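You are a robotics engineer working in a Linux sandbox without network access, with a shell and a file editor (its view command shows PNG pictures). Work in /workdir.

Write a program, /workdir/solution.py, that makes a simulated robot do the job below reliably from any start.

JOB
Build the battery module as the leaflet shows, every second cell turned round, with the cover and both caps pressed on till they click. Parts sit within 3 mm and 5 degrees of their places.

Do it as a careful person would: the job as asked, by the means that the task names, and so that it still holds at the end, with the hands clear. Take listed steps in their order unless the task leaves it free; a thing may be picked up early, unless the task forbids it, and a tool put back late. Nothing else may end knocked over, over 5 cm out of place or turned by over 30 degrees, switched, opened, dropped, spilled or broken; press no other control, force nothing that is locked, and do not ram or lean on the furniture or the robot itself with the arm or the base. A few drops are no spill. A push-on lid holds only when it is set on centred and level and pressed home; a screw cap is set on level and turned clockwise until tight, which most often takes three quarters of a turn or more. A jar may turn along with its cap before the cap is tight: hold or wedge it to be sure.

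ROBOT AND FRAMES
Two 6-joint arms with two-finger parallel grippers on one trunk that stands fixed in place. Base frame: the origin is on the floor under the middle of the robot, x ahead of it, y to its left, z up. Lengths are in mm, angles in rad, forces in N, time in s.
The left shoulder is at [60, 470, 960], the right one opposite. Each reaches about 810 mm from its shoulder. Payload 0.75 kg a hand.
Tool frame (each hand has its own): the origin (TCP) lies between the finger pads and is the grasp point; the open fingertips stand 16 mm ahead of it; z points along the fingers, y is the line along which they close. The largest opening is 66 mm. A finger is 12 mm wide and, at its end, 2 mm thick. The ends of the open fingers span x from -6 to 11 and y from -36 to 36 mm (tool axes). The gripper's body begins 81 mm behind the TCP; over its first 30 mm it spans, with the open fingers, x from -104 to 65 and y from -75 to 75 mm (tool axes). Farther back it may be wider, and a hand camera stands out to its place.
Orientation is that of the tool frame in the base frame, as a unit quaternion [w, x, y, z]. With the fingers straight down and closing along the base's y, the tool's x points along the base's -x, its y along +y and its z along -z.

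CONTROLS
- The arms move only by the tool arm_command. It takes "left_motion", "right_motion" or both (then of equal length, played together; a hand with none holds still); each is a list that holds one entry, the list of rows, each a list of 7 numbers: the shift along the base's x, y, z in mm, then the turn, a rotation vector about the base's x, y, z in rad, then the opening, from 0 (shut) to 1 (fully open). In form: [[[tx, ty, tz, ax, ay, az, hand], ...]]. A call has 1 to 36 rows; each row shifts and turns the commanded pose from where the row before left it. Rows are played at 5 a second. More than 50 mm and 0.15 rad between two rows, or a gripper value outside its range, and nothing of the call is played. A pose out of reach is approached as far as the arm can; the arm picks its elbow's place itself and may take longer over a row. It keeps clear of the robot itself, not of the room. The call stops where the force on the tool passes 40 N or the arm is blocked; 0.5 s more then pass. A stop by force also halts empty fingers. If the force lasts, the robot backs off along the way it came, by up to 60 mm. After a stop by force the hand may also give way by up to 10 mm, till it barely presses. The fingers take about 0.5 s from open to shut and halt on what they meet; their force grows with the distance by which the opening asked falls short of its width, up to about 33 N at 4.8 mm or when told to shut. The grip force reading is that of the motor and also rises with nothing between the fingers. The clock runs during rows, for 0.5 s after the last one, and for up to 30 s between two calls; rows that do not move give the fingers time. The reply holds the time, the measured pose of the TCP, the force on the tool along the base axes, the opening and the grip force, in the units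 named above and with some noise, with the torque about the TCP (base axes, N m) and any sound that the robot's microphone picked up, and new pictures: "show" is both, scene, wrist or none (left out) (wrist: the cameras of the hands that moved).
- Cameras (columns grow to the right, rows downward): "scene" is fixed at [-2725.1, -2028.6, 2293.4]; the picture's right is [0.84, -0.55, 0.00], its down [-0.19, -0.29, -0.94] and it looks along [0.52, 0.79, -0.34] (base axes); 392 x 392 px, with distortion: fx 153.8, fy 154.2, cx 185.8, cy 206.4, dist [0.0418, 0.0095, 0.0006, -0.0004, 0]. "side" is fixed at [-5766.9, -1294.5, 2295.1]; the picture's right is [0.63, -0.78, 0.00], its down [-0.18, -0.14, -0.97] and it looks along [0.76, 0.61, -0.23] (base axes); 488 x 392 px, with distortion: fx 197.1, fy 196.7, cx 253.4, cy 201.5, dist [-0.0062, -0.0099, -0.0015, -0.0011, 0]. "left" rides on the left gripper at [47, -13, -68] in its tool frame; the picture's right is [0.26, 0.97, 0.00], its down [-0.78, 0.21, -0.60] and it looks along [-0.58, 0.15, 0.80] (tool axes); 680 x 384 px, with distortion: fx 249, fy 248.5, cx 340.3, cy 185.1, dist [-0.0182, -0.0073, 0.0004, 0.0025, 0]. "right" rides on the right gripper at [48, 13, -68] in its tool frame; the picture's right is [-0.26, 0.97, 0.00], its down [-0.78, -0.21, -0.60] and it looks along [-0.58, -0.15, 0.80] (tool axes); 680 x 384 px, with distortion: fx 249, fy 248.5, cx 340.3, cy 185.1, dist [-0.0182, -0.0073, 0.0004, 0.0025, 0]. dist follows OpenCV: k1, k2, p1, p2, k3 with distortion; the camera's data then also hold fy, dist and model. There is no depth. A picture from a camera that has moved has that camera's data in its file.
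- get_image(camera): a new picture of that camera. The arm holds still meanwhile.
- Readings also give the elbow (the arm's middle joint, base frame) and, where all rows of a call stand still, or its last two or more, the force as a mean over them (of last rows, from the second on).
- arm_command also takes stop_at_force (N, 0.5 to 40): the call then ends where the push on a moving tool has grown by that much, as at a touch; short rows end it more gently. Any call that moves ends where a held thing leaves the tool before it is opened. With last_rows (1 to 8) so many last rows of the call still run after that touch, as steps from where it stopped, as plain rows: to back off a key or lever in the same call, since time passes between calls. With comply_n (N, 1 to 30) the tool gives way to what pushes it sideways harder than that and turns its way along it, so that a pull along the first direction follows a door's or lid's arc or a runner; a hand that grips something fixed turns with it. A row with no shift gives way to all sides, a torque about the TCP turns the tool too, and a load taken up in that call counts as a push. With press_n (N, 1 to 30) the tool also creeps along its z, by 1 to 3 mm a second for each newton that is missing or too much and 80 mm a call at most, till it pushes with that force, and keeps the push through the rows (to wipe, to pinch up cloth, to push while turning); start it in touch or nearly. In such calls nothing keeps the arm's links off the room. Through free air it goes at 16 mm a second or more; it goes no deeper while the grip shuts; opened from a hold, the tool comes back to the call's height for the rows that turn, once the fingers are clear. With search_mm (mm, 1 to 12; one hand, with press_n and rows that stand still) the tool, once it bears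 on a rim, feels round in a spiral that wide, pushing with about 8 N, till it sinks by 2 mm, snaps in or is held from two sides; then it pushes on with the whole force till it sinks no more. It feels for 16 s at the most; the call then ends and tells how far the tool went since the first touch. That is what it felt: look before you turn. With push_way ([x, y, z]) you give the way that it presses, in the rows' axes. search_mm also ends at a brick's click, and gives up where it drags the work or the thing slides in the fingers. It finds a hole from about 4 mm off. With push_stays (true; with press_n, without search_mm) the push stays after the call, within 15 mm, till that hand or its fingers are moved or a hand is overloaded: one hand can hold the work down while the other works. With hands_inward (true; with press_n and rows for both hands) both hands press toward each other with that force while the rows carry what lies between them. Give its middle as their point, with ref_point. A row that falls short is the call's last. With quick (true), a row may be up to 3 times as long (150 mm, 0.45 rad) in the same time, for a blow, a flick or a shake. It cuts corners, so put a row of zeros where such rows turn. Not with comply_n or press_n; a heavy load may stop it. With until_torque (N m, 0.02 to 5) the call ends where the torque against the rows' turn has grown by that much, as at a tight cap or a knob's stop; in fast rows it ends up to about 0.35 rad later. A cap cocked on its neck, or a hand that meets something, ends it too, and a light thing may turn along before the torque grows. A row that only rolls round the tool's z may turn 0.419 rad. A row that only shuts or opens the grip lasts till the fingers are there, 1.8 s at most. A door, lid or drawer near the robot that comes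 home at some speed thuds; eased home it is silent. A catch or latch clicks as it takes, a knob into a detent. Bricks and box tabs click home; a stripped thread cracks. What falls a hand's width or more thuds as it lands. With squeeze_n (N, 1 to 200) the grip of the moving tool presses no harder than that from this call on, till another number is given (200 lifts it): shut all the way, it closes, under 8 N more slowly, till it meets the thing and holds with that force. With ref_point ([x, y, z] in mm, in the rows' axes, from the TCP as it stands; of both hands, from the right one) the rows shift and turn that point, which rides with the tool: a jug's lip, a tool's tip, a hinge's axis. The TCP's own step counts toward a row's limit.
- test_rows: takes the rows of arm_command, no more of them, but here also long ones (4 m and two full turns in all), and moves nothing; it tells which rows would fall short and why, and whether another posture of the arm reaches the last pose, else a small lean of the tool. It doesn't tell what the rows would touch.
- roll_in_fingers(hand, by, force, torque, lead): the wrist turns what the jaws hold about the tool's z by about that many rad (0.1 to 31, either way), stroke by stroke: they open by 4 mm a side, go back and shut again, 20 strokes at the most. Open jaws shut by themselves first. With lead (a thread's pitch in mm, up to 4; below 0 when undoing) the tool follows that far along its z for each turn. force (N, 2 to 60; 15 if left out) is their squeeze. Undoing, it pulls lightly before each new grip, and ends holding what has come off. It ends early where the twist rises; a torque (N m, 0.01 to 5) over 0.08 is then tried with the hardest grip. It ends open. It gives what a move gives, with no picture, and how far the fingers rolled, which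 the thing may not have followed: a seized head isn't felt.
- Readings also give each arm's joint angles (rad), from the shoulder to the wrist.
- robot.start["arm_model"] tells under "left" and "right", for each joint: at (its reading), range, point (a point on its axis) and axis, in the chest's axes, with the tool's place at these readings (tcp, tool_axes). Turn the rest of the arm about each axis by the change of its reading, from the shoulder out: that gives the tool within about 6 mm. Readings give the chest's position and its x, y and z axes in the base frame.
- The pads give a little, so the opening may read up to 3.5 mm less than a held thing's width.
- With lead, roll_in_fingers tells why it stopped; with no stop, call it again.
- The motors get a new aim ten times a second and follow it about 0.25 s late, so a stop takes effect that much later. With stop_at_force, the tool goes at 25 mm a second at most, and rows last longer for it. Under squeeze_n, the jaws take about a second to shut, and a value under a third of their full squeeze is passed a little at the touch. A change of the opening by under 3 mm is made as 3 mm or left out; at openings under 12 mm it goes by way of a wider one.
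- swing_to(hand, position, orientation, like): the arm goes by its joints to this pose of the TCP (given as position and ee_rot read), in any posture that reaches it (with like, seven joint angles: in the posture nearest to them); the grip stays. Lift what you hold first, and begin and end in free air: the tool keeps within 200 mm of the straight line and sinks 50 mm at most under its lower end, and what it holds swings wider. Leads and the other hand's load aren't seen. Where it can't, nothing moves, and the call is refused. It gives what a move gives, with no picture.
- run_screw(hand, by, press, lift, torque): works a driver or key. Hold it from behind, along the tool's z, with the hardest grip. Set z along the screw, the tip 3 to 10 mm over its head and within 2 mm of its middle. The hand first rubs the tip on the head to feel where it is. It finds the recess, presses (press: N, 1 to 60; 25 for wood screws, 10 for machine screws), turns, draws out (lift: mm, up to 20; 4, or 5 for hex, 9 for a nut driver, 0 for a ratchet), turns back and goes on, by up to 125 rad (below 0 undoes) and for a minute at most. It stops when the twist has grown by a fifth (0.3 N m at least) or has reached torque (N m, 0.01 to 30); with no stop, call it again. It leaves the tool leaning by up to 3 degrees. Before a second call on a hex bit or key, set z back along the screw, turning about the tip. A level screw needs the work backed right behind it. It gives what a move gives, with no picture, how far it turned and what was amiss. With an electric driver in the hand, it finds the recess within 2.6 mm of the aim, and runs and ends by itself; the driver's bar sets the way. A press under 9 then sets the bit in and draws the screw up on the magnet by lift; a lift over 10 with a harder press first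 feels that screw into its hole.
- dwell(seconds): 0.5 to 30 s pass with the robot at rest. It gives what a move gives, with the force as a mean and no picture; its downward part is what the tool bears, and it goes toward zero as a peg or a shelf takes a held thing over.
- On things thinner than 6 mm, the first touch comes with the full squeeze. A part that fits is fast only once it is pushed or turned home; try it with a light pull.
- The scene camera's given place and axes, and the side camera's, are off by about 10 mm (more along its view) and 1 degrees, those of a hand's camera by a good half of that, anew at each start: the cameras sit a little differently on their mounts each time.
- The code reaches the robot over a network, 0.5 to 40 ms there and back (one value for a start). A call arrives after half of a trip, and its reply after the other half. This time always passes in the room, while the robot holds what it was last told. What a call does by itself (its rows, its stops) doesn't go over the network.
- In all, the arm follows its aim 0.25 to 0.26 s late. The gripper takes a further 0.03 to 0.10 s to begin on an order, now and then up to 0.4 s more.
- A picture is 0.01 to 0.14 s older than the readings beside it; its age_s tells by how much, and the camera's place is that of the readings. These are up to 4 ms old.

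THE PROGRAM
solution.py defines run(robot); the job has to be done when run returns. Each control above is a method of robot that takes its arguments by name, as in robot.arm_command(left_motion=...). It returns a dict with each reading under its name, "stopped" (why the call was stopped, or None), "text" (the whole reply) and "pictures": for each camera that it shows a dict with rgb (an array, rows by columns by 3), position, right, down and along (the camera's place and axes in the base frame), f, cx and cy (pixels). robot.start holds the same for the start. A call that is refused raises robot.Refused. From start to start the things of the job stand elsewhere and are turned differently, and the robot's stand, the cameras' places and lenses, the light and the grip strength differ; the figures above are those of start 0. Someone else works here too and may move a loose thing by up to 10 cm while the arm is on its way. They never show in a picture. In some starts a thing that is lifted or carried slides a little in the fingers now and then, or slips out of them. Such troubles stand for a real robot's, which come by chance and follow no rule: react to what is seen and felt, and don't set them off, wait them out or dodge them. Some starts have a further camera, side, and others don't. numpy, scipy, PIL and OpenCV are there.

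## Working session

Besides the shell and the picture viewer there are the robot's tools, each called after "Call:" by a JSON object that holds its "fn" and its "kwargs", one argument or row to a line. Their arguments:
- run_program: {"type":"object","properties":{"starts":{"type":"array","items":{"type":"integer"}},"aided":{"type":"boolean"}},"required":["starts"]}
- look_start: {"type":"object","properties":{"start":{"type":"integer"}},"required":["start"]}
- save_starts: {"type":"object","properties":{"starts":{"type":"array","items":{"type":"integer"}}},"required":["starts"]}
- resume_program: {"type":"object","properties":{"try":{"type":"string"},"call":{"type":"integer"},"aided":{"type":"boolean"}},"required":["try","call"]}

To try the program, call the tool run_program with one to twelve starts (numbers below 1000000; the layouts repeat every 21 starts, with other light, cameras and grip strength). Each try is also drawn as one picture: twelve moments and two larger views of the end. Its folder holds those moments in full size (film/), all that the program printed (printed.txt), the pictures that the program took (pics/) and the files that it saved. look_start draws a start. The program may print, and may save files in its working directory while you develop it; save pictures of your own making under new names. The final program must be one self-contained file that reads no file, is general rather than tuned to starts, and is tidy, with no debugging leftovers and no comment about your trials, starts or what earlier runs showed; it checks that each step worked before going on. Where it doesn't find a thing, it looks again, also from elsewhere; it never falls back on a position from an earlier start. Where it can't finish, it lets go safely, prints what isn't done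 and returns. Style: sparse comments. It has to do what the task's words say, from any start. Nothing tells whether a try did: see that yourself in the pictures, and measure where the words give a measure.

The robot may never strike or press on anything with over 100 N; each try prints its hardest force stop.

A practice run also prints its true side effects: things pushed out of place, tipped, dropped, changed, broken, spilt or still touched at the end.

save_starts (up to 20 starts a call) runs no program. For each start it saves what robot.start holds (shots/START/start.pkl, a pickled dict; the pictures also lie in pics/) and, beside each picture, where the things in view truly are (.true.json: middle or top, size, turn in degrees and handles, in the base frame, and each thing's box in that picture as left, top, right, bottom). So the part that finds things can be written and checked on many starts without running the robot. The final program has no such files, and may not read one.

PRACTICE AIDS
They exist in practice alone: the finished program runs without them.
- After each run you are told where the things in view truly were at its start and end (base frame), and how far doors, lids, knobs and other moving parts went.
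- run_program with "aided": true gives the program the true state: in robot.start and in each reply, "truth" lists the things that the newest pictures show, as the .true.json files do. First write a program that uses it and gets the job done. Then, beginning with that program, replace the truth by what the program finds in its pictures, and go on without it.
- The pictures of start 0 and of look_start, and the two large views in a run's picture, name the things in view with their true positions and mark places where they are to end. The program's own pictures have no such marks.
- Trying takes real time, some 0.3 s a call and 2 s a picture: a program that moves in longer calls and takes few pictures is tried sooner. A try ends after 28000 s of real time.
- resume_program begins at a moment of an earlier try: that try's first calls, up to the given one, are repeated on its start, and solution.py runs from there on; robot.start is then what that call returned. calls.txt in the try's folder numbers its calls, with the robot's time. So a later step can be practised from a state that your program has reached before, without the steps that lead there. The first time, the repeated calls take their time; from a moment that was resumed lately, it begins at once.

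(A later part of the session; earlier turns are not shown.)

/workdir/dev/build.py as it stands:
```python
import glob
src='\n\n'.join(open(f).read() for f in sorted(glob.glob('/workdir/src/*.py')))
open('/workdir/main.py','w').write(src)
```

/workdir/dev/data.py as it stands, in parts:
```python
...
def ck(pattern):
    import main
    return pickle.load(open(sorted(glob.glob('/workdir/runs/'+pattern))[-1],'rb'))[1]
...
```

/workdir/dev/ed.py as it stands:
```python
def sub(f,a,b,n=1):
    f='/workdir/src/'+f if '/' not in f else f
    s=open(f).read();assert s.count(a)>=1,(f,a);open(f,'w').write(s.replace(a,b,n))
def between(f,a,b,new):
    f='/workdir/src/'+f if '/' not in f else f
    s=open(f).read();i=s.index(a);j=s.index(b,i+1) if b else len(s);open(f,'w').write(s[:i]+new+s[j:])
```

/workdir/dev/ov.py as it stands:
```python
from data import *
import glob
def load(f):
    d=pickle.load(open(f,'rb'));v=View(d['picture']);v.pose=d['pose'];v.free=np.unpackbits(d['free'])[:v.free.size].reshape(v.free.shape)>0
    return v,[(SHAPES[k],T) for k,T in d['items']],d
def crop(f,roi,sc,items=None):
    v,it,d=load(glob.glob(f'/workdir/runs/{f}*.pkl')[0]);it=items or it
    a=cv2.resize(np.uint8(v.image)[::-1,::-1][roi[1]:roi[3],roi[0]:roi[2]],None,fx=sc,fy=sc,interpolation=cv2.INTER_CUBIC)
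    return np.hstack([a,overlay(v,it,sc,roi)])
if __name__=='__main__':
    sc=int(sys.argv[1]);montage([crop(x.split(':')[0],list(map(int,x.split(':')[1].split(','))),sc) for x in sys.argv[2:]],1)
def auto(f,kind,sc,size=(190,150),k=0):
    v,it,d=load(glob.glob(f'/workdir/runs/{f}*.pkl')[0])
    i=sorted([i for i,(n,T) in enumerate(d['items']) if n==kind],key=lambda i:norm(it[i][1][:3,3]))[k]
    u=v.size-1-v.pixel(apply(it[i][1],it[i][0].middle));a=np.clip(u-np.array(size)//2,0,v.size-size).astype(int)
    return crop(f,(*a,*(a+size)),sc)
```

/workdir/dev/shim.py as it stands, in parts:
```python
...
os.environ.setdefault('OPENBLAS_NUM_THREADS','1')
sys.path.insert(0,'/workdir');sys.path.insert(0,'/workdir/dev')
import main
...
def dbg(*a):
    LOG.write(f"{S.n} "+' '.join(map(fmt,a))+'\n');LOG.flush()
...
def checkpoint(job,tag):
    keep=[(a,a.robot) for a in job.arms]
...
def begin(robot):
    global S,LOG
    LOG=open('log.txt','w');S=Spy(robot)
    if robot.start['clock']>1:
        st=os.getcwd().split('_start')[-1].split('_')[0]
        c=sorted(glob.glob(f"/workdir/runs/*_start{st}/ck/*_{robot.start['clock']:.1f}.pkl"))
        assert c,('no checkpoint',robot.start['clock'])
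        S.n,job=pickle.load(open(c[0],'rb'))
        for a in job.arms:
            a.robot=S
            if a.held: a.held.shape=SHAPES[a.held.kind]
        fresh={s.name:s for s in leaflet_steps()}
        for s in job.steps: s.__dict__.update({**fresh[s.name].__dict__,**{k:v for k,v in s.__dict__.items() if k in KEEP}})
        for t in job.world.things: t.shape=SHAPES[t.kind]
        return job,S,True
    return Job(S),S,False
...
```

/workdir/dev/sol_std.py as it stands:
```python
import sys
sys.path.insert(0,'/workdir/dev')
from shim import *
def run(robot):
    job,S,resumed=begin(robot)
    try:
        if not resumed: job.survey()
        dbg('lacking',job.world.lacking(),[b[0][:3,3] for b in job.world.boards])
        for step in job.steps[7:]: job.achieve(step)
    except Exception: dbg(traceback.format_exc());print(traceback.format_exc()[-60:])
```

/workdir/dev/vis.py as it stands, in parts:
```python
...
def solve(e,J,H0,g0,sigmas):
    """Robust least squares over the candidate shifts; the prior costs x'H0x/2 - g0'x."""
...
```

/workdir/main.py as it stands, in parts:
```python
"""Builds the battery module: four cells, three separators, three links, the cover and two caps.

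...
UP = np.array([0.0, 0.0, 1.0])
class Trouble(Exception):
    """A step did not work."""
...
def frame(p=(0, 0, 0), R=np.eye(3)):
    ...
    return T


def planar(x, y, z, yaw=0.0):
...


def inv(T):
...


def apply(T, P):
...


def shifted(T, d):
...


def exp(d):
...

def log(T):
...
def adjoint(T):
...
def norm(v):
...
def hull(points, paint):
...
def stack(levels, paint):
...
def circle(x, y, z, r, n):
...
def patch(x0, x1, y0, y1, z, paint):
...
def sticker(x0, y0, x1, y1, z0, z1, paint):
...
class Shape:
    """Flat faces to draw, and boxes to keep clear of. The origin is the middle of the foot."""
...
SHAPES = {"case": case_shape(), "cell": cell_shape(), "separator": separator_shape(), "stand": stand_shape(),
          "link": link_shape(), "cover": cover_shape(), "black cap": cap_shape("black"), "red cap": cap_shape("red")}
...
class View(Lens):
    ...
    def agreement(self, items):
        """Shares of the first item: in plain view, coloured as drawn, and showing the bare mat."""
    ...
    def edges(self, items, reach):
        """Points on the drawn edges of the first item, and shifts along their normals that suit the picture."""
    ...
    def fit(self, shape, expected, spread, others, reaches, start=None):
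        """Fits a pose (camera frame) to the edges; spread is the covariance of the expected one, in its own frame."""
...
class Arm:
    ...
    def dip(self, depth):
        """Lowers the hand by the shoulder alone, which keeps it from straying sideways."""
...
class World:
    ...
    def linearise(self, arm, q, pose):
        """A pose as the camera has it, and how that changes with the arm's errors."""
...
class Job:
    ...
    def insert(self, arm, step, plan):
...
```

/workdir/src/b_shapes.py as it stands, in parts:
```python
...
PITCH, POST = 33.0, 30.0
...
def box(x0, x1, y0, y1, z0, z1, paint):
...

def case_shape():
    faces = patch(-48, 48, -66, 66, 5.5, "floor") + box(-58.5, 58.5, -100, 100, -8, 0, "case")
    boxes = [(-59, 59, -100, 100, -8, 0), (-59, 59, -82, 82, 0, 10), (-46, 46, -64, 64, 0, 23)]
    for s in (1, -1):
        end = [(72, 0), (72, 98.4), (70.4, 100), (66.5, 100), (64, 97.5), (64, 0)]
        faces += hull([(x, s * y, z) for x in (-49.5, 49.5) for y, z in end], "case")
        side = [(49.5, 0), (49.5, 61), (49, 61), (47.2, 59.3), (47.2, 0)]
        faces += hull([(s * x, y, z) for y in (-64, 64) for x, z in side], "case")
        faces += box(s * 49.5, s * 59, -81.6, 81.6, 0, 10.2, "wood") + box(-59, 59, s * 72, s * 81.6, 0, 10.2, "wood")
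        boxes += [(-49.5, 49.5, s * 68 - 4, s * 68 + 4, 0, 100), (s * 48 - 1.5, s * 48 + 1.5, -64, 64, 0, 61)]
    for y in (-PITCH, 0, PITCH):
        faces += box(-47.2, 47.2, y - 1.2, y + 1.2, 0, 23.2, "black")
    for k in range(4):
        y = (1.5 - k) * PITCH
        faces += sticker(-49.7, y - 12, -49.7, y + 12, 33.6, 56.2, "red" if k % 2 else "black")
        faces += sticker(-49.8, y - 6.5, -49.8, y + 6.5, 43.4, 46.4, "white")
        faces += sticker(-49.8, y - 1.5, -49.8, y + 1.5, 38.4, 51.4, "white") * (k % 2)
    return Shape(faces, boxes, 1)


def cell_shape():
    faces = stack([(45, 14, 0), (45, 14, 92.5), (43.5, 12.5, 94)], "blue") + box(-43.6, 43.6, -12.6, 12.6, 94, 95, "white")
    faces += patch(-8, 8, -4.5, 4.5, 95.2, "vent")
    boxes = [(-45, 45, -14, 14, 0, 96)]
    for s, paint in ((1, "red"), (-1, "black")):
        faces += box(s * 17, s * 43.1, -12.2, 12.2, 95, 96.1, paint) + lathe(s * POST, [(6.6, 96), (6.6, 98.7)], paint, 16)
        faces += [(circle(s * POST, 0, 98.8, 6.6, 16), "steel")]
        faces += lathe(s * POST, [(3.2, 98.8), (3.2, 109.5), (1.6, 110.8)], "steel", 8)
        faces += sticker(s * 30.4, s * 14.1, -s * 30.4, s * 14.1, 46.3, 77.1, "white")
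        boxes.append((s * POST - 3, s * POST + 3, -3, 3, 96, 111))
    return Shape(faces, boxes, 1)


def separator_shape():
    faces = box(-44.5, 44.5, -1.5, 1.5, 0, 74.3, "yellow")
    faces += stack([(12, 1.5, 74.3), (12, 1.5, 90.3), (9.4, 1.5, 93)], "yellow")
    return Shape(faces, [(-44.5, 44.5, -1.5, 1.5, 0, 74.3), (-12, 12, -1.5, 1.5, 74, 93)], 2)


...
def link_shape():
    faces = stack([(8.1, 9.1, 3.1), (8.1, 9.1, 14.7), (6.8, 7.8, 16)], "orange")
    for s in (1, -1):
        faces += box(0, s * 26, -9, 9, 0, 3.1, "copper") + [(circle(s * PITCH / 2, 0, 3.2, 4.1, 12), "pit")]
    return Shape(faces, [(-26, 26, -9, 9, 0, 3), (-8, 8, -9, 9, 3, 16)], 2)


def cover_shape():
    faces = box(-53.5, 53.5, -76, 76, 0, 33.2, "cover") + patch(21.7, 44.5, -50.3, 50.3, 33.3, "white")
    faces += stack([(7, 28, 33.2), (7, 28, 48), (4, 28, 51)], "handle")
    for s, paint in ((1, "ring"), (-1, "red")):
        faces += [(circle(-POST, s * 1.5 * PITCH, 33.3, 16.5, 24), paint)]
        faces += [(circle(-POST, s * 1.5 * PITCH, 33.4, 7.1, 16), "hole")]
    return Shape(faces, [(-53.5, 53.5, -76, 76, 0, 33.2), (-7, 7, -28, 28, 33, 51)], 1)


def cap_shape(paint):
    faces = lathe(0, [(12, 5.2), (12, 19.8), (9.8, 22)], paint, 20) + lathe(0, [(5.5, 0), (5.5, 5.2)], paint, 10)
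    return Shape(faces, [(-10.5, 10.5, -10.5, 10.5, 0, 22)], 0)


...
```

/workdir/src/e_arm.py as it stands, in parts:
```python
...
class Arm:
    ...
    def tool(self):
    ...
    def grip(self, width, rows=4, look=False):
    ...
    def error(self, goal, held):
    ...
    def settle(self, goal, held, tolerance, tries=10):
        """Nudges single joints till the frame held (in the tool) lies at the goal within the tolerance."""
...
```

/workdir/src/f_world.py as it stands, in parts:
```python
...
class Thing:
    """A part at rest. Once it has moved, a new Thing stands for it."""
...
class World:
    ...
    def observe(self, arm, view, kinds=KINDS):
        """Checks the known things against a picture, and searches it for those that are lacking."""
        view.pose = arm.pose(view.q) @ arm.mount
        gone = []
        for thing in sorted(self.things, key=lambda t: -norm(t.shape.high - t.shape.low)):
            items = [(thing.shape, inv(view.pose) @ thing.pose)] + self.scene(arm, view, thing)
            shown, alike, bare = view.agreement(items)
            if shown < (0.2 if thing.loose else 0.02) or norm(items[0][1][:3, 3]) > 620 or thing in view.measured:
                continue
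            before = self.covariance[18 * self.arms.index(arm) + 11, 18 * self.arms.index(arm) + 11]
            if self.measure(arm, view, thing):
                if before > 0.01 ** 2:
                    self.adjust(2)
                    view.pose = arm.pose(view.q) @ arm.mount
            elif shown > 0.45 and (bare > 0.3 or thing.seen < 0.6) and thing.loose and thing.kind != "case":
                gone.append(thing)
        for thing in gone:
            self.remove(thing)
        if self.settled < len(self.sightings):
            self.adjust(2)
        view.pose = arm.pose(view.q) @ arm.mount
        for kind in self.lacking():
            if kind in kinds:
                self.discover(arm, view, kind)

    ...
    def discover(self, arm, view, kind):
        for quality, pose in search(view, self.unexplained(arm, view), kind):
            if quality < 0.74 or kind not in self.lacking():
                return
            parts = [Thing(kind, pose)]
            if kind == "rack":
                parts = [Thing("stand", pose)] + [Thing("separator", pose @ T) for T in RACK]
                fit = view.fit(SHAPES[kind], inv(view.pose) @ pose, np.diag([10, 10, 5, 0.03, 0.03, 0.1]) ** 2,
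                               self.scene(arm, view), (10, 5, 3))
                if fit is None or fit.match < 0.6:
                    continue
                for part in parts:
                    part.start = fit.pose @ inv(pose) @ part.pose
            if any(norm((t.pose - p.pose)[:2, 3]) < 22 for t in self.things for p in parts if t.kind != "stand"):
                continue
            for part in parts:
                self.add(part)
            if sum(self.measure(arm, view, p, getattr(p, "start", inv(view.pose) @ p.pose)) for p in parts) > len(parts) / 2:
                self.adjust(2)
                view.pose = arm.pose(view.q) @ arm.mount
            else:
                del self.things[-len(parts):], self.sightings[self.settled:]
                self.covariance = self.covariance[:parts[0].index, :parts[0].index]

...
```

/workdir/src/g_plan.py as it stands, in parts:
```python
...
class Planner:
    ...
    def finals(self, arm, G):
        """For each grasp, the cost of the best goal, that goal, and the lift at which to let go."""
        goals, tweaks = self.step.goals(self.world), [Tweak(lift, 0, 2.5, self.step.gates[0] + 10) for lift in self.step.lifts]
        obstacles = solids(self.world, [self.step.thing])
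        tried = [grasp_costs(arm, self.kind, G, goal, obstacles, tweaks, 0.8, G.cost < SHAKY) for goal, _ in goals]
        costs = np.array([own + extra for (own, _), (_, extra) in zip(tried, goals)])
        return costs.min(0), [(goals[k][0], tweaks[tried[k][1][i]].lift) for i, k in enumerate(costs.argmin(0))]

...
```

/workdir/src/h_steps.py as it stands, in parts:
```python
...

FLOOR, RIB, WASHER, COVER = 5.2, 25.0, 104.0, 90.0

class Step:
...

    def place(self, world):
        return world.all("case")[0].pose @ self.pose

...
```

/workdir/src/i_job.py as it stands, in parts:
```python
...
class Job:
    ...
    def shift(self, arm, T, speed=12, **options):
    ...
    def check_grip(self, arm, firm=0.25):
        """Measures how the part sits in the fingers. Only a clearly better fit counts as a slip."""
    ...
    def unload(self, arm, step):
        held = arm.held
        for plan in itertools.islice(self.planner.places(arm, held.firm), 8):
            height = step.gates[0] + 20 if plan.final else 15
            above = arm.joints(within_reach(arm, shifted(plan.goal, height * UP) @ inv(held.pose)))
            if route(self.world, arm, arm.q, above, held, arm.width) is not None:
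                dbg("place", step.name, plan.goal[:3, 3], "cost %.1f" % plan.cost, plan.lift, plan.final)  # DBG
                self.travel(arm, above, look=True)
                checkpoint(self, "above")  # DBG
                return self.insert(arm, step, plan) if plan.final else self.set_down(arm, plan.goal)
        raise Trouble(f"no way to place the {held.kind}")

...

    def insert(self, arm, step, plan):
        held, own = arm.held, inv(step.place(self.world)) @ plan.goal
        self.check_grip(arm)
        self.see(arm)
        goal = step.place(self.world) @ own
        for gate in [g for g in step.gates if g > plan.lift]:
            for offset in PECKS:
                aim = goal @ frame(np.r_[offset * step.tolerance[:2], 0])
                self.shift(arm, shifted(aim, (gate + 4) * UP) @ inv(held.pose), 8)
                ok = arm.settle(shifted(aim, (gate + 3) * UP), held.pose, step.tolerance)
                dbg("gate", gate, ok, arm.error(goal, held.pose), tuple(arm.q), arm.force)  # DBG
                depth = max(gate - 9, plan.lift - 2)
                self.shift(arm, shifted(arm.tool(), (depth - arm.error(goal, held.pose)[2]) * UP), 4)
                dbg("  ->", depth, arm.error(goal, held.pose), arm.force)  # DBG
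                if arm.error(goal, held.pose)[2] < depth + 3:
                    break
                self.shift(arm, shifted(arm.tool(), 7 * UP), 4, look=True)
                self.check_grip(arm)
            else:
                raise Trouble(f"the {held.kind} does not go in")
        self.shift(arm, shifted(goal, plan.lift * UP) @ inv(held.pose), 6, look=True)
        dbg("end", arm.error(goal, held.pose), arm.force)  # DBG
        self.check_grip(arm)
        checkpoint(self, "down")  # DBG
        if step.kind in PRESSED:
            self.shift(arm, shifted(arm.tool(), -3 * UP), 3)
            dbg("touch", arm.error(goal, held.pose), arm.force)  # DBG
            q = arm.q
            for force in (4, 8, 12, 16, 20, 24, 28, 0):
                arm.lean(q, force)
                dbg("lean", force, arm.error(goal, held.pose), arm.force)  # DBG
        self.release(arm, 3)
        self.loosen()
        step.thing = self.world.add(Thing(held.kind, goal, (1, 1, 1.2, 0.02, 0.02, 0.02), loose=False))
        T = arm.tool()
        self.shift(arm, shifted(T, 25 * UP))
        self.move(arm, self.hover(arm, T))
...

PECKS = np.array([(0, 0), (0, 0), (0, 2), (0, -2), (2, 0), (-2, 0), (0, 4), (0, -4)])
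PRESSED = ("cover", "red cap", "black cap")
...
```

View /tmp/m.png

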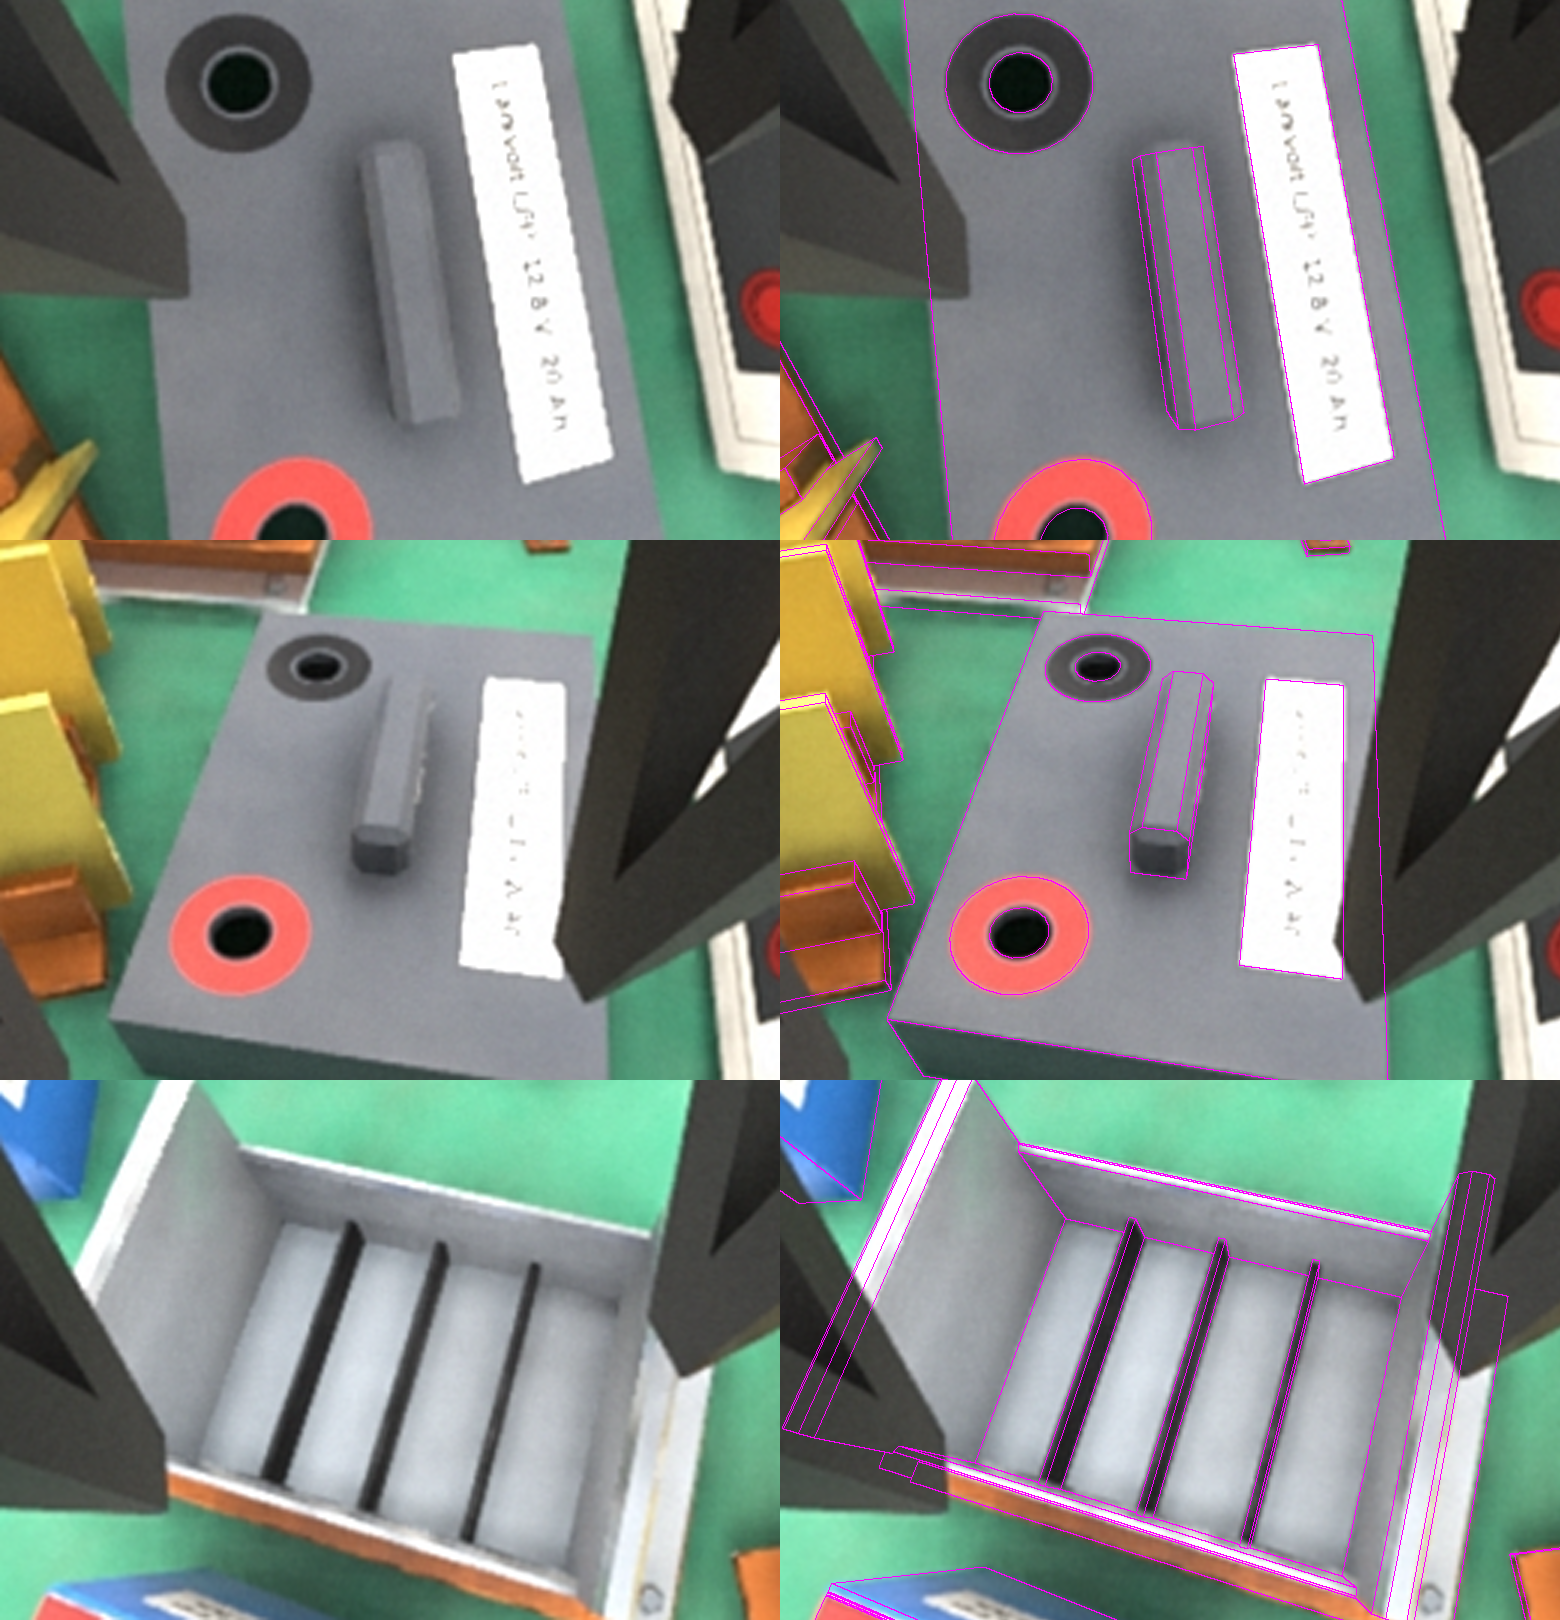

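```bash
cd /workdir/dev; cat > shapefit.py <<'EOF'
from ov import *
def tune(make,P,steps,kind,files,rounds=3,far=300,n=30):
    data=[]
    for f in files:
        v,it,d=load(f)
        for i,(k,T) in enumerate(d['items']):
            if k==kind and norm(apply(T,it[i][0].middle))<far and v.agreement([it[i]]+it[:i]+it[i+1:])[0]>0.25:
                data.append((f,i))
    out=[]
    for j in np.unique(np.linspace(0,len(data)-1,n).astype(int)):
        f,i=data[j];v,it,d=load(f);out.append([v,it[i][1],it[:i]+it[i+1:],it[i][1],np.diag([1.5,1.5,1.5,.02,.02,.02] if 'grip' in f and i==0 else [.3,.3,.3,.003,.003,.003])**2])
    data=out
    def ev(P,keep=False):
        S=make(**P);tot=[];m=[]
        for d in data:
            v,T,o,T0,C=d;fit=v.fit(S,T0,C,o,(3,3) if keep else (3,),T)
            if not fit: continue
            if keep: d[1]=fit.pose
            e=v.edges([(S,fit.pose)]+o,3)
            if e is None: continue
            _,s,q,w=e;tot.append(np.average((q*np.exp(-s**2/2/.6**2)).max(1),weights=w));m.append(fit.match)
        return round(float(np.mean(tot)),4),round(float(np.mean(m)),3)
    best=ev(P,True);print(kind,len(data),best)
    for r in range(rounds):
        for k,st in steps.items():
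            for sg in (1,-1):
                moved=False
                while True:
                    Q={**P,k:round(P[k]+sg*st/(1+r),2)};e=ev(Q)
                    if e[0]>best[0]+3e-4: P,best,moved=Q,e,True
                    else: break
                if moved: break
        best=ev(P,True)
    print(best,P,flush=True)
    return P
FILES=sorted(glob.glob('/workdir/runs/006_*/ov/*.pkl'))+sorted(glob.glob('/workdir/runs/01[6-9]_*/ov/*grip.pkl'))+sorted(glob.glob('/workdir/runs/0[2-9]?_*/ov/*.pkl'))
EOF
cat > /tmp/t3.py <<'EOF'
import sys;sys.path.insert(0,'/workdir/dev')
from shapefit import *
def bevel(x,y,z0,z1,c,paint):
    return hull([(a*(x-u),b*(y-v),z) for a in (1,-1) for b in (1,-1) for u,v,z in ((c,0,z0),(0,c,z0),(c,0,z1-c),(0,c,z1-c),(c,c,z1))],paint)
def cover(top,l0,l1,ly,ro,ri,rh,hy,c,dz,px,py):
    faces=box(-53.5,53.5,-76,76,0,top,'cover')+patch(l0,l1,-ly,ly,top+dz,'white')+bevel(7,hy,top,51,c,'handle')
    for s,paint in ((1,'ring'),(-1,'red')):
        faces+=[(circle(-px,s*py,top+dz+k*.01,r,24),p) for k,(r,p) in enumerate(((ro,paint),(ri,'cover'),(rh,'hole')))]
    return Shape(faces,[],1)
def sep(h,tx,c,top):
    return Shape(box(-44.5,44.5,-1.5,1.5,0,h,'yellow')+stack([(tx,1.5,h),(tx,1.5,top-c),(tx-c,1.5,top)],'yellow'),[],2)
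def link(x,y,c,t,r):
    faces=stack([(x,y,t),(x,y,16-c),(x-c,y-c,16)],'orange')
    for s in (1,-1): faces+=box(0,s*26,-9,9,0,t,'copper')+[(circle(s*16.5,0,t+.05,r,12),'pit')]
    return Shape(faces,[],2)
def case(floor,px,py,wi,ci,co,sh,si,sc,fx,fy,fz,rw,rz,sy,s0,s1):
    faces=patch(-48,48,-66,66,floor,'floor')+box(-px,px,-py,py,-8,0,'case')
    for s in (1,-1):
        end=[(72,0),(72,100-co),(72-co,100),(wi+ci,100),(wi,100-ci),(wi,0)]
        faces+=hull([(x,s*y,z) for x in (-49.5,49.5) for y,z in end],'case')
        side=[(49.5,0),(49.5,sh),(si+sc,sh),(si,sh-sc),(si,0)]
        faces+=hull([(s*x,y,z) for y in (-wi,wi) for x,z in side],'case')
        faces+=box(s*49.5,s*fx,-fy,fy,0,fz,'wood')+box(-fx,fx,s*72,s*fy,0,fz,'wood')
    for y in (-33,0,33): faces+=box(-si,si,y-rw,y+rw,0,rz,'black')
    for k in range(4):
        y=(1.5-k)*33
        faces+=sticker(-49.7,y-sy,-49.7,y+sy,s0,s1,'red' if k%2 else 'black');m=(s0+s1)/2
        faces+=sticker(-49.8,y-6.5,-49.8,y+6.5,m-1.5,m+1.5,'white')+sticker(-49.8,y-1.5,-49.8,y+1.5,m-6.5,m+6.5,'white')*(k%2)
    return Shape(faces,[],1)
if sys.argv[1]=='a':
    P=dict(top=33.2,l0=21.7,l1=44.5,ly=50.3,ro=16.5,ri=8.2,rh=7.1,hy=28.,c=3.,dz=.2,px=30.,py=49.5);tune(cover,P,{k:.3 for k in P if k!='dz'},'cover',FILES)
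    P=dict(h=74.3,tx=12.,c=2.6,top=93.);tune(sep,P,{k:.4 for k in P},'separator',FILES,far=240)
    P=dict(x=8.1,y=9.1,c=1.3,t=3.1,r=4.1);tune(link,P,{k:.2 for k in P},'link',FILES,far=200)
else:
    P=dict(floor=5.5,px=58.5,py=100.,wi=64.,ci=2.5,co=1.6,sh=61.,si=47.2,sc=1.7,fx=59.,fy=81.6,fz=10.2,rw=1.2,rz=23.2,sy=12.,s0=33.6,s1=56.2);tune(case,P,{k:.4 for k in P},'case',FILES[:122],n=20)
EOF
(python3 /tmp/t3.py a > /tmp/a.txt 2>&1 &  python3 /tmp/t3.py b > /tmp/b.txt 2>&1; wait); cat /tmp/a.txt /tmp/b.txt
```

```text
Traceback (most recent call last):
  File "/tmp/t3.py", line 31, in <module>
    P=dict(top=33.2,l0=21.7,l1=44.5,ly=50.3,ro=16.5,ri=8.2,rh=7.1,hy=28.,c=3.,dz=.2,px=30.,py=49.5);tune(cover,P,{k:.3 for k in P if k!='dz'},'cover',FILES)
                                                                                                    ~~~~^^^^^^^^^^^^^^^^^^^^^^^^^^^^^^^^^^^^^^^^^^^^^^^^^^^^
  File "/workdir/dev/shapefit.py", line 5, in tune
    v,it,d=load(f)
           ~~~~^^^
  File "/workdir/dev/ov.py", line 4, in load
    d=pickle.load(open(f,'rb'));v=View(d['picture']);v.pose=d['pose'];v.free=np.unpackbits(d['free'])[:v.free.size].reshape(v.free.shape)>0
EOFError: Ran out of input
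case 20 (0.5809, 0.83)
(0.6677, 0.864) {'floor': 3.9, 'px': 59.3, 'py': 99.2, 'wi': 63.8, 'ci': 2.1, 'co': 1.6, 'sh': 61.33, 'si': 47.2, 'sc': 2.1, 'fx': 59.0, 'fy': 81.73, 'fz': 9.8, 'rw': 1.6, 'rz': 23.2, 'sy': 12.0, 's0': 33.93, 's1': 56.2}
```

```bash
cd /workdir/dev; rm -rf ../runs/020_start8/ov; python3 /tmp/t3.py a
```

```text
cover 26 (0.7192, 0.888)
(0.7368, 0.894) {'top': 33.05, 'l0': 21.6, 'l1': 44.2, 'ly': 50.3, 'ro': 16.5, 'ri': 8.35, 'rh': 7.1, 'hy': 28.1, 'c': 3.1, 'dz': 0.2, 'px': 29.85, 'py': 49.5}
separator 30 (0.71, 0.921)
(0.7135, 0.921) {'h': 74.3, 'tx': 12.0, 'c': 2.73, 'top': 93.4}
link 30 (0.6392, 0.857)
(0.6749, 0.88) {'x': 8.13, 'y': 9.0, 'c': 1.5, 't': 3.0, 'r': 4.2}
```

```bash
cd /workdir; python3 - <<'EOF'
import sys;sys.path.insert(0,'/workdir/dev')
from ed import *
between('b_shapes.py','def case_shape','def cell_shape','''def case_shape():
    faces = patch(-48, 48, -66, 66, 4.2, "floor") + box(-59.2, 59.2, -99.3, 99.3, -8, 0, "case")
    boxes = [(-59, 59, -100, 100, -8, 0), (-59, 59, -82, 82, 0, 10), (-46, 46, -64, 64, 0, 23)]
    for s in (1, -1):
        end = [(72, 0), (72, 98.4), (70.4, 100), (66, 100), (63.8, 97.8), (63.8, 0)]
        faces += hull([(x, s * y, z) for x in (-49.5, 49.5) for y, z in end], "case")
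        side = [(49.5, 0), (49.5, 61.2), (49.2, 61.2), (47.2, 59.2), (47.2, 0)]
        faces += hull([(s * x, y, z) for y in (-64, 64) for x, z in side], "case")
        faces += box(s * 49.5, s * 59, -81.7, 81.7, 0, 10, "wood") + box(-59, 59, s * 72, s * 81.7, 0, 10, "wood")
        boxes += [(-49.5, 49.5, s * 68 - 4, s * 68 + 4, 0, 100), (s * 48 - 1.5, s * 48 + 1.5, -64, 64, 0, 61)]
    for y in (-PITCH, 0, PITCH):
        faces += box(-47.2, 47.2, y - 1.5, y + 1.5, 0, 23.2, "black")
    for k in range(4):
        y = (1.5 - k) * PITCH
        faces += sticker(-49.7, y - 12, -49.7, y + 12, 33.9, 56.1, "red" if k % 2 else "black")
        faces += sticker(-49.8, y - 6.5, -49.8, y + 6.5, 43.5, 46.5, "white")
        faces += sticker(-49.8, y - 1.5, -49.8, y + 1.5, 38.5, 51.5, "white") * (k % 2)
    return Shape(faces, boxes, 1)


''')
between('b_shapes.py','def cover_shape','def cap_shape','''def cover_shape():
    faces = box(-53.5, 53.5, -76, 76, 0, 33, "cover") + patch(21.7, 44.2, -50.3, 50.3, 33.2, "white")
    rims = [(4, 28, 33), (7, 25, 33), (4, 28, 48), (7, 25, 48), (4, 25, 51)]
    faces += stack(rims, "handle")
    for s, ring in ((1, "ring"), (-1, "red")):
        for radius, z, paint in ((16.5, 33.2, ring), (8.3, 33.22, "cover"), (7.1, 33.24, "hole")):
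            faces.append((circle(-POST, s * 1.5 * PITCH, z, radius, 24), paint))
    return Shape(faces, [(-53.5, 53.5, -76, 76, 0, 33), (-7, 7, -28, 28, 33, 51)], 1)


''')
sub('b_shapes.py','''    rims = [(4, 28, 33), (7, 25, 33), (4, 28, 48), (7, 25, 48), (4, 25, 51)]
    faces += stack(rims, "handle")''','''    faces += stack([(4, 28, 33), (7, 25, 33), (4, 28, 48), (7, 25, 48), (4, 25, 51)], "handle")''')
sub('b_shapes.py','[(8.1, 9.1, 3.1), (8.1, 9.1, 14.7), (6.8, 7.8, 16)]','[(8.1, 9, 3), (8.1, 9, 14.5), (6.6, 7.5, 16)]')
sub('b_shapes.py','-9, 9, 0, 3.1, "copper") + [(circle(s * PITCH / 2, 0, 3.2, 4.1, 12)','-9, 9, 0, 3, "copper") + [(circle(s * PITCH / 2, 0, 3.05, 4.2, 12)')
sub('b_shapes.py','''(12, 1.5, 90.3), (9.4, 1.5, 93)]''','''(12, 1.5, 90.5), (9.3, 1.5, 93.2)]''')
EOF
python3 dev/build.py; cd dev; python3 t_survey.py 4 8 9 10 14 19; python3 - <<'EOF'
from ov import *
for n in (343,348,357,366):
    v,it,d=load(f'/workdir/runs/019_start8/ov/0{n}_grip.pkl')
    f=v.fit(it[0][0],it[0][1],np.diag([2,2,2,.03,.03,.03])**2,it[1:],(5,3,3));e=log(inv(it[0][1])@f.pose);print(e[:3],np.degrees(e[3:]),f.match,np.sqrt(np.diag(np.linalg.inv(f.information)))*[1,1,1,57,57,57])
job=ck('019_start8/ck/0348*');a=job.arms[1];print(apply(a.held.pose,[(0,0,42),(0,20,42),(0,0,0)]),a.mount_match,log(inv(a.told_mount)@a.mount)*[1,1,1,57,57,57],a.errors[12:]*[1,1,1,57,57,57])
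EOF
```

```text
4 found 15 miss [] extra [] maxerr 1.9 rms 0.69 yaw 0.6 minseen 2.4 past 0 6.5s
8 found 15 miss [] extra [] maxerr 1.6 rms 0.62 yaw 0.4 minseen 1.6 past 1 5.9s
9 found 15 miss [] extra [] maxerr 2.1 rms 0.71 yaw 0.5 minseen 1.6 past 0 5.6s
10 found 15 miss [] extra [] maxerr 1.3 rms 0.53 yaw 1.0 minseen 1.7 past 0 6.0s
14 found 15 miss [] extra [] maxerr 1.8 rms 0.69 yaw 0.6 minseen 1.6 past 0 5.1s
19 found 14 miss [('black cap', array([688., 250.]))] extra [] maxerr 2.3 rms 0.77 yaw 0.4 minseen 2.3 past 2 7.0s
[0.04 0.03 0.24] [ 0.11 -0.04 -0.02] 0.8403253717874251 [0.04 0.08 0.06 0.09 0.05 0.05]
[0.05 0.04 0.25] [ 0.12 -0.08 -0.04] 0.800609323079641 [0.05 0.08 0.06 0.1  0.05 0.05]
[ 0.03 -0.    0.23] [ 0.06 -0.07 -0.02] 0.8113105318113423 [0.04 0.08 0.06 0.09 0.05 0.05]
[0.02 0.04 0.25] [ 0.1  -0.09 -0.02] 0.8319470289290842 [0.04 0.07 0.06 0.09 0.05 0.05]
[[  3.72   0.03  12.57]
 [-13.5    0.15  22.74]
 [ 25.08   0.09  48.73]] 0.9324324324324325 [ 0.89 -4.22 -1.48 -0.19  0.09  0.13] [-1.26  0.05 -0.35 -0.11 -0.13 -0.01]
```

```bash
cd /workdir/dev; python3 - <<'EOF'
from ov import *
job=ck('019_start8/ck/0348*');W=job.world
top=frame((0,0,100));A=adjoint(top)
for s in W.sightings:
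    if s.thing.kind=='case':
        pose,J,c=W.linearise(s.arm,s.q,s.thing.pose);r=log(inv(pose)@s.pose)+s.gradient
        I=A.T@s.information@A;r=np.linalg.solve(A,r);P=np.diag([3,3,.3,.003,.003,.01])**-2. if 0 else np.diag(np.array([3,3,.3,.003,.003,.01])**-2.)
        e=np.linalg.solve(I+P,I@r)
        if norm(pose[:3,3])<330: print(s.arm.side[0],s.thing.index,s.q[[0,3,4,5]],'d %.0f'%norm(pose[:3,3]),e[:2],'%.2f'%np.degrees(e[5]),np.sqrt(np.diag(np.linalg.inv(I+P)))[:2],'chi %.0f'%(r@I@r))
print([t.pose[:3,3] for t in W.past+W.things if t.kind=='case'])
for a in W.arms: print(a.errors*np.r_[1,1,1,[1e3]*9,1,1,1,1e3,1e3,1e3])
print(np.sqrt(np.diag(W.covariance)[18:36])*np.r_[1,1,1,[1e3]*9,1,1,1,1e3,1e3,1e3])
EOF
```

```text
l 72 [-1.08  0.96  1.02  1.59] d 266 [-0.05  0.42] 0.11 [0.35 0.34] chi 5
r 72 [0.78 0.48 0.66 2.38] d 239 [ 0.42 -0.07] 0.02 [0.35 0.34] chi 7
r 72 [ 0.88 -0.41  0.96 -2.01] d 244 [0.14 0.01] -0.03 [0.34 0.33] chi 10
r 72 [ 0.97 -0.63  0.94 -1.8 ] d 258 [-0.09  0.19] 0.15 [0.35 0.34] chi 5
[array([505.54, -62.91, 747.99]), array([505.62, -62.94, 748.01]), array([505.62, -62.94, 748.01]), array([505.62, -62.94, 748.01])]
[  0.47  -7.18   1.73   1.05  -1.44  -0.72 -10.13  -0.73   3.95  -6.35 -35.83   8.    -0.75   1.49   0.28   0.65  -6.69   0.08]
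[ -3.91  -3.13   0.03  -5.56  -6.87   0.5    7.04   4.96   0.72 -69.92  10.59 -12.47  -1.26   0.05  -0.35  -1.86  -2.32  -0.12]
[0.81 0.87 0.44 0.64 0.89 3.87 4.25 1.36 0.75 0.23 0.41 4.98 0.07 0.06 0.14 0.24 0.34 4.97]
```

```bash
cd /workdir; python3 - <<'EOF'
import sys;sys.path.insert(0,'/workdir/dev')
from ed import *
between('h_steps.py','FLOOR, RIB','    def place','''FLOOR, RIB, WASHER, COVER = 5.0, 25.0, 104.0, 90.0
# A gate is a narrow on a part's way down: its height over the seat, and the play along x and y.
GATES = {"cell": [(95, 3.0, 1.6), (56, 2.6, 1.6), (18, 2.6, 1.5)], "separator": [(76.5, 3.0, 1.2), (36, 2.8, 2.0)],
         "link": [(12, 1.6, 1.6)], "cover": [(10.5, 1.0, 2.0)], "red cap": [(5.5, 1.6, 1.6)], "black cap": [(5.5, 1.6, 1.6)]}


class Step:
    """A part's place in the case's frame, and how far above it the fingers may let go."""

    def __init__(self, name, kind, x, y, z, yaw, lifts, leans=(0,)):
        self.name, self.kind, self.pose, self.lifts, self.leans = name, kind, planar(x, y, z, yaw), lifts, leans
        self.gates, self.thing = GATES[kind], None

''')
sub('g_plan.py','self.step.gates[0] + 10','self.step.gates[0][0] + 10')
sub('i_job.py','step.gates[0] + 20','step.gates[0][0] + 20')
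sub('f_world.py','parts = [Thing(kind, pose)]','parts = [Thing(kind, pose, loose=kind != "case")]')
sub('f_world.py',' and thing.loose and thing.kind != "case":',' and thing.loose:')
between('i_job.py','''        for gate in [g for g''','''        self.shift(arm, shifted(goal, plan.lift''','''        for gate in step.gates:
            if gate[0] > plan.lift:
                goal = self.pass_gate(arm, goal, *gate)
''')
sub('i_job.py','''    def insert(self''','''    def pass_gate(self, arm, goal, height, *play):
        """Pecks at the likeliest spot that is left till the part sinks in, and tells where that was."""
        held, spots = arm.held, np.stack(np.mgrid[-4:4.1:0.5, -4:4.1:0.5], -1).reshape(-1, 2)
        chance = 1 / (1 + norm(spots) ** 2 / 4) ** 2
        fits = np.exp(-(((spots[:, None] - spots) / play) ** 2).sum(2) / 1.5)
        size = held.shape.high - held.shape.low
        tolerance = np.r_[0.55 * np.array(play), 1.5, 0.017, 0.017, 0.8 * min(play) / size[:2].max()]
        for peck in range(PECKS):
            aim = goal @ frame(np.r_[spots[(fits @ chance).argmax()], 0])
            self.shift(arm, shifted(aim, (height + 4) * UP) @ inv(held.pose), 8)
            ok = arm.settle(shifted(aim, (height + 3) * UP), held.pose, tolerance, 6)
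            before = arm.error(goal, held.pose)
            arm.dip(before[2] - height + 7)
            after = arm.error(goal, held.pose)
            dbg("gate", height, log(inv(goal) @ aim)[:2], ok, before, after, arm.force)  # DBG
            if after[2] < height - 3.5:
                return aim
            chance *= 1 - 0.85 * fits[norm(spots - (2 * before + after)[:2] / 3).argmin()]
            self.shift(arm, shifted(arm.tool(), (height + 4 - after[2]) * UP), 4, look=True)
            self.check_grip(arm)
        raise Trouble(f"the {held.kind} does not go in")

    def insert(self''')
between('i_job.py','PECKS = np','PRESSED','PECKS = 14\n')
between('i_job.py','''        self.shift(arm, shifted(goal, plan.lift''','''            for force in (4, 8''','''        if step.kind not in PRESSED and arm.error(goal, held.pose)[2] > plan.lift + 1:
            self.shift(arm, shifted(goal, plan.lift * UP) @ inv(held.pose), 6)
        dbg("end", arm.error(goal, held.pose), arm.force)  # DBG
        checkpoint(self, "down")  # DBG
        if step.kind in PRESSED:
            q = arm.q
''')
EOF
python3 dev/build.py; cp dev/sol_std.py solution.py; sed -i 's/job.steps\[7:\]/job.steps[10:]/' solution.py; python3 - <<'EOF'
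import sys;sys.path.insert(0,'/workdir/dev')
from ed import *
sub('/workdir/dev/shim.py',"        for t in job.world.things: t.shape=SHAPES[t.kind]\n","        for t in job.world.things: t.shape=SHAPES[t.kind];t.loose&=t.kind!='case'\n")
EOF
sed -n '/def insert/,/def achieve/p' src/i_job.py
```

```text
    def insert(self, arm, step, plan):
        held, own = arm.held, inv(step.place(self.world)) @ plan.goal
        self.check_grip(arm)
        self.see(arm)
        goal = step.place(self.world) @ own
        for gate in step.gates:
            if gate[0] > plan.lift:
                goal = self.pass_gate(arm, goal, *gate)
        if step.kind not in PRESSED and arm.error(goal, held.pose)[2] > plan.lift + 1:
            self.shift(arm, shifted(goal, plan.lift * UP) @ inv(held.pose), 6)
        dbg("end", arm.error(goal, held.pose), arm.force)  # DBG
        checkpoint(self, "down")  # DBG
        if step.kind in PRESSED:
            q = arm.q
            for force in (4, 8, 12, 16, 20, 24, 28, 0):
                arm.lean(q, force)
                dbg("lean", force, arm.error(goal, held.pose), arm.force)  # DBG
        self.release(arm, 3)
        self.loosen()
        step.thing = self.world.add(Thing(held.kind, goal, (1, 1, 1.2, 0.02, 0.02, 0.02), loose=False))
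        T = arm.tool()
        self.shift(arm, shifted(T, 25 * UP))
        self.move(arm, self.hover(arm, T))
        arm.grip(OPEN, 3, look=True)
        view = self.see(arm)
        dbg("placed", step.thing in view.measured, log(inv(step.place(self.world) @ own) @ step.thing.pose), true(step))  # DBG

    def achieve(self, step):
```

Call:
{"fn": "resume_program", "kwargs": {
  "try": "019_start8",
  "call": 332,
  "aided": true
}}

```text
start 8: the program ran to its end; ended at 943 s after 47 calls; force stops 2, the hardest at 40 N; side effects: none; picture: runs/022_start8/film.png
truly, at the start (base frame, mm): slim prismatic cell middle [412.0, -11.0, 795.0], turned -15.0 degrees; slim prismatic cell middle [575.0, 108.0, 795.0], turned 70.0 degrees; slim prismatic cell middle [629.0, 236.0, 795.0], turned -98.0 degrees; slim prismatic cell middle [627.0, 345.0, 795.0], turned -74.0 degrees; cell separator middle [570.0, -245.0, 792.0], turned -96.0 degrees; push-on link middle [322.0, -140.0, 748.0], turned -84.0 degrees; cell separator middle [564.0, -305.0, 792.0], turned -96.0 degrees; push-on link middle [534.0, -512.0, 748.0], turned -28.0 degrees; cell separator middle [557.0, -365.0, 792.0], turned -96.0 degrees; push-on link middle [378.0, -391.0, 748.0], turned -12.0 degrees; module cover middle [709.0, -492.0, 765.0], turned 171.0 degrees; black terminal cap middle [440.0, 466.0, 751.0], turned 141.0 degrees; red terminal cap middle [401.0, 245.0, 751.0], turned 134.0 degrees; module case middle [505.0, -50.0, 798.0], turned -90.0 degrees; separator stand middle [564.0, -305.0, 755.0], turned -96.0 degrees
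truly, at the end (base frame, mm): slim prismatic cell middle [506.0, -67.0, 808.0], turned -90.0 degrees; slim prismatic cell middle [505.0, -100.0, 808.0], turned 90.0 degrees; slim prismatic cell middle [504.0, -34.0, 808.0], turned 90.0 degrees; slim prismatic cell middle [504.0, -1.0, 808.0], turned -90.0 degrees; cell separator middle [505.0, -84.0, 819.0], turned -89.0 degrees; push-on link middle [534.0, -16.0, 860.0], turned 90.0 degrees; module cover middle [507.0, -50.0, 869.0], turned -90.0 degrees; black terminal cap middle [440.0, 466.0, 751.0], turned 141.0 degrees; red terminal cap middle [401.0, 245.0, 751.0], turned 134.0 degrees; module case middle [505.0, -50.0, 798.0], turned -90.0 degrees; separator stand middle [564.0, -303.0, 755.0], turned -96.0 degrees; leaflet middle [839.0, -92.0, 873.0], turned -85.0 degrees
he {step.kind}")
main.Trouble: no way to pick the black cap
```

```bash
cd /workdir; cat runs/022_start8/log.txt | cut -c1-200
```

```text
332 lacking [] [array([ 748.9, -100. ,  740. ])]
332 == cover t=832 cpu=0
332 pick cover right (702.5 -508.3 739.9) cost 1.0 0 0 8 30 True tilt 30 14
341 at pick [-0.3 -1.1 -1.0 | 0.3 -0.0 0.1]
342 width 13.30 [0.1 -1.1 -0.6 | 0.4 -0.3 -0.1]
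343 grip 0.86 478 [-0.1 0.5 1.2 | -0.1 0.1 0.2]
343 == cover t=855 cpu=1
343 place cover (505.7 -62.9 838.0) cost 0.5 0 True
348 == above t=893 cpu=2
348 grip 0.82 465 [0.1 0.1 0.0 | 0.1 -0.1 -0.0]
356 gate 10.50 (0.0 0.0) False [2.5 0.1 15.8 | 0.2 -0.5 -0.2] [3.7 -0.4 10.1 | 0.0 -0.1 -0.5] (-11.7 -7.7 -1.9)
357 grip 0.82 453 [-0.6 -0.1 0.0 | -0.1 0.8 0.2]
365 gate 10.50 (0.0 0.0) False [-0.8 -0.4 12.1 | 0.2 -0.6 -0.1] [-0.9 0.1 4.8 | -0.3 -0.3 -0.1] (-11.2 -6.2 -5.6)
365 end [-0.9 0.1 4.8 | -0.3 -0.3 -0.1] (-11.2 -6.2 -5.6)
365 == down t=918 cpu=2
366 lean 4 [-0.6 -0.1 4.6 | -0.8 -0.6 -0.1] (-2.7 0.5 0.9)
367 lean 8 [-0.1 -1.2 3.7 | -1.8 -1.4 0.1] (5.4 7.6 6.2)
368 lean 12 [-0.2 -2.3 3.4 | -2.6 -1.9 0.5] (12.0 14.8 10.4)
369 lean 16 [-0.0 -3.6 3.4 | -3.6 -2.8 1.1] (14.6 19.0 13.7)
370 lean 20 [0.2 -4.9 3.1 | -4.5 -3.7 1.5] (13.0 21.2 16.2)
371   # arm_command stopped in row 6 (right hand): the force on the tool passed its limit at 40 N (the reading stopped in row 6 (right hand): the force on the tool passed its limit at 40 N (the readin
371 lean 24 [0.6 -4.5 3.9 | -4.9 -4.3 1.7] (21.4 30.4 20.8)
372   # arm_command stopped in row 5 (right hand): the force on the tool passed its limit at 40 N (the reading stopped in row 5 (right hand): the force on the tool passed its limit at 40 N (the readin
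372 lean 28 [0.2 -6.6 5.4 | -5.6 -4.7 2.0] (-10.0 -6.1 -1.1)
373 lean 0 [0.7 -4.4 9.8 | -0.9 -1.2 0.2] (-9.6 -7.3 -3.5)
379 placed True [0.6 0.0 5.9 | 1.3 2.2 -0.4] true (2.0 0.0 2.0)
379 == cover t=943 cpu=3
379 == black cap t=943 cpu=3
379 Traceback (most recent call last):
  File "solution.py", line 9, in run
    for step in job.steps[10:]: job.achieve(step)
                                ~~~~~~~~~~~^^^^^^
  File "/workdir/main.py", line 1611, in achieve
    self.fetch(step)
    ~~~~~~~~~~^^^^^^
  File "/workdir/main.py", line 1458, in fetch
    raise Trouble(f"no way to pick the {step.kind}")
main.Trouble: no way to pick the black cap
```

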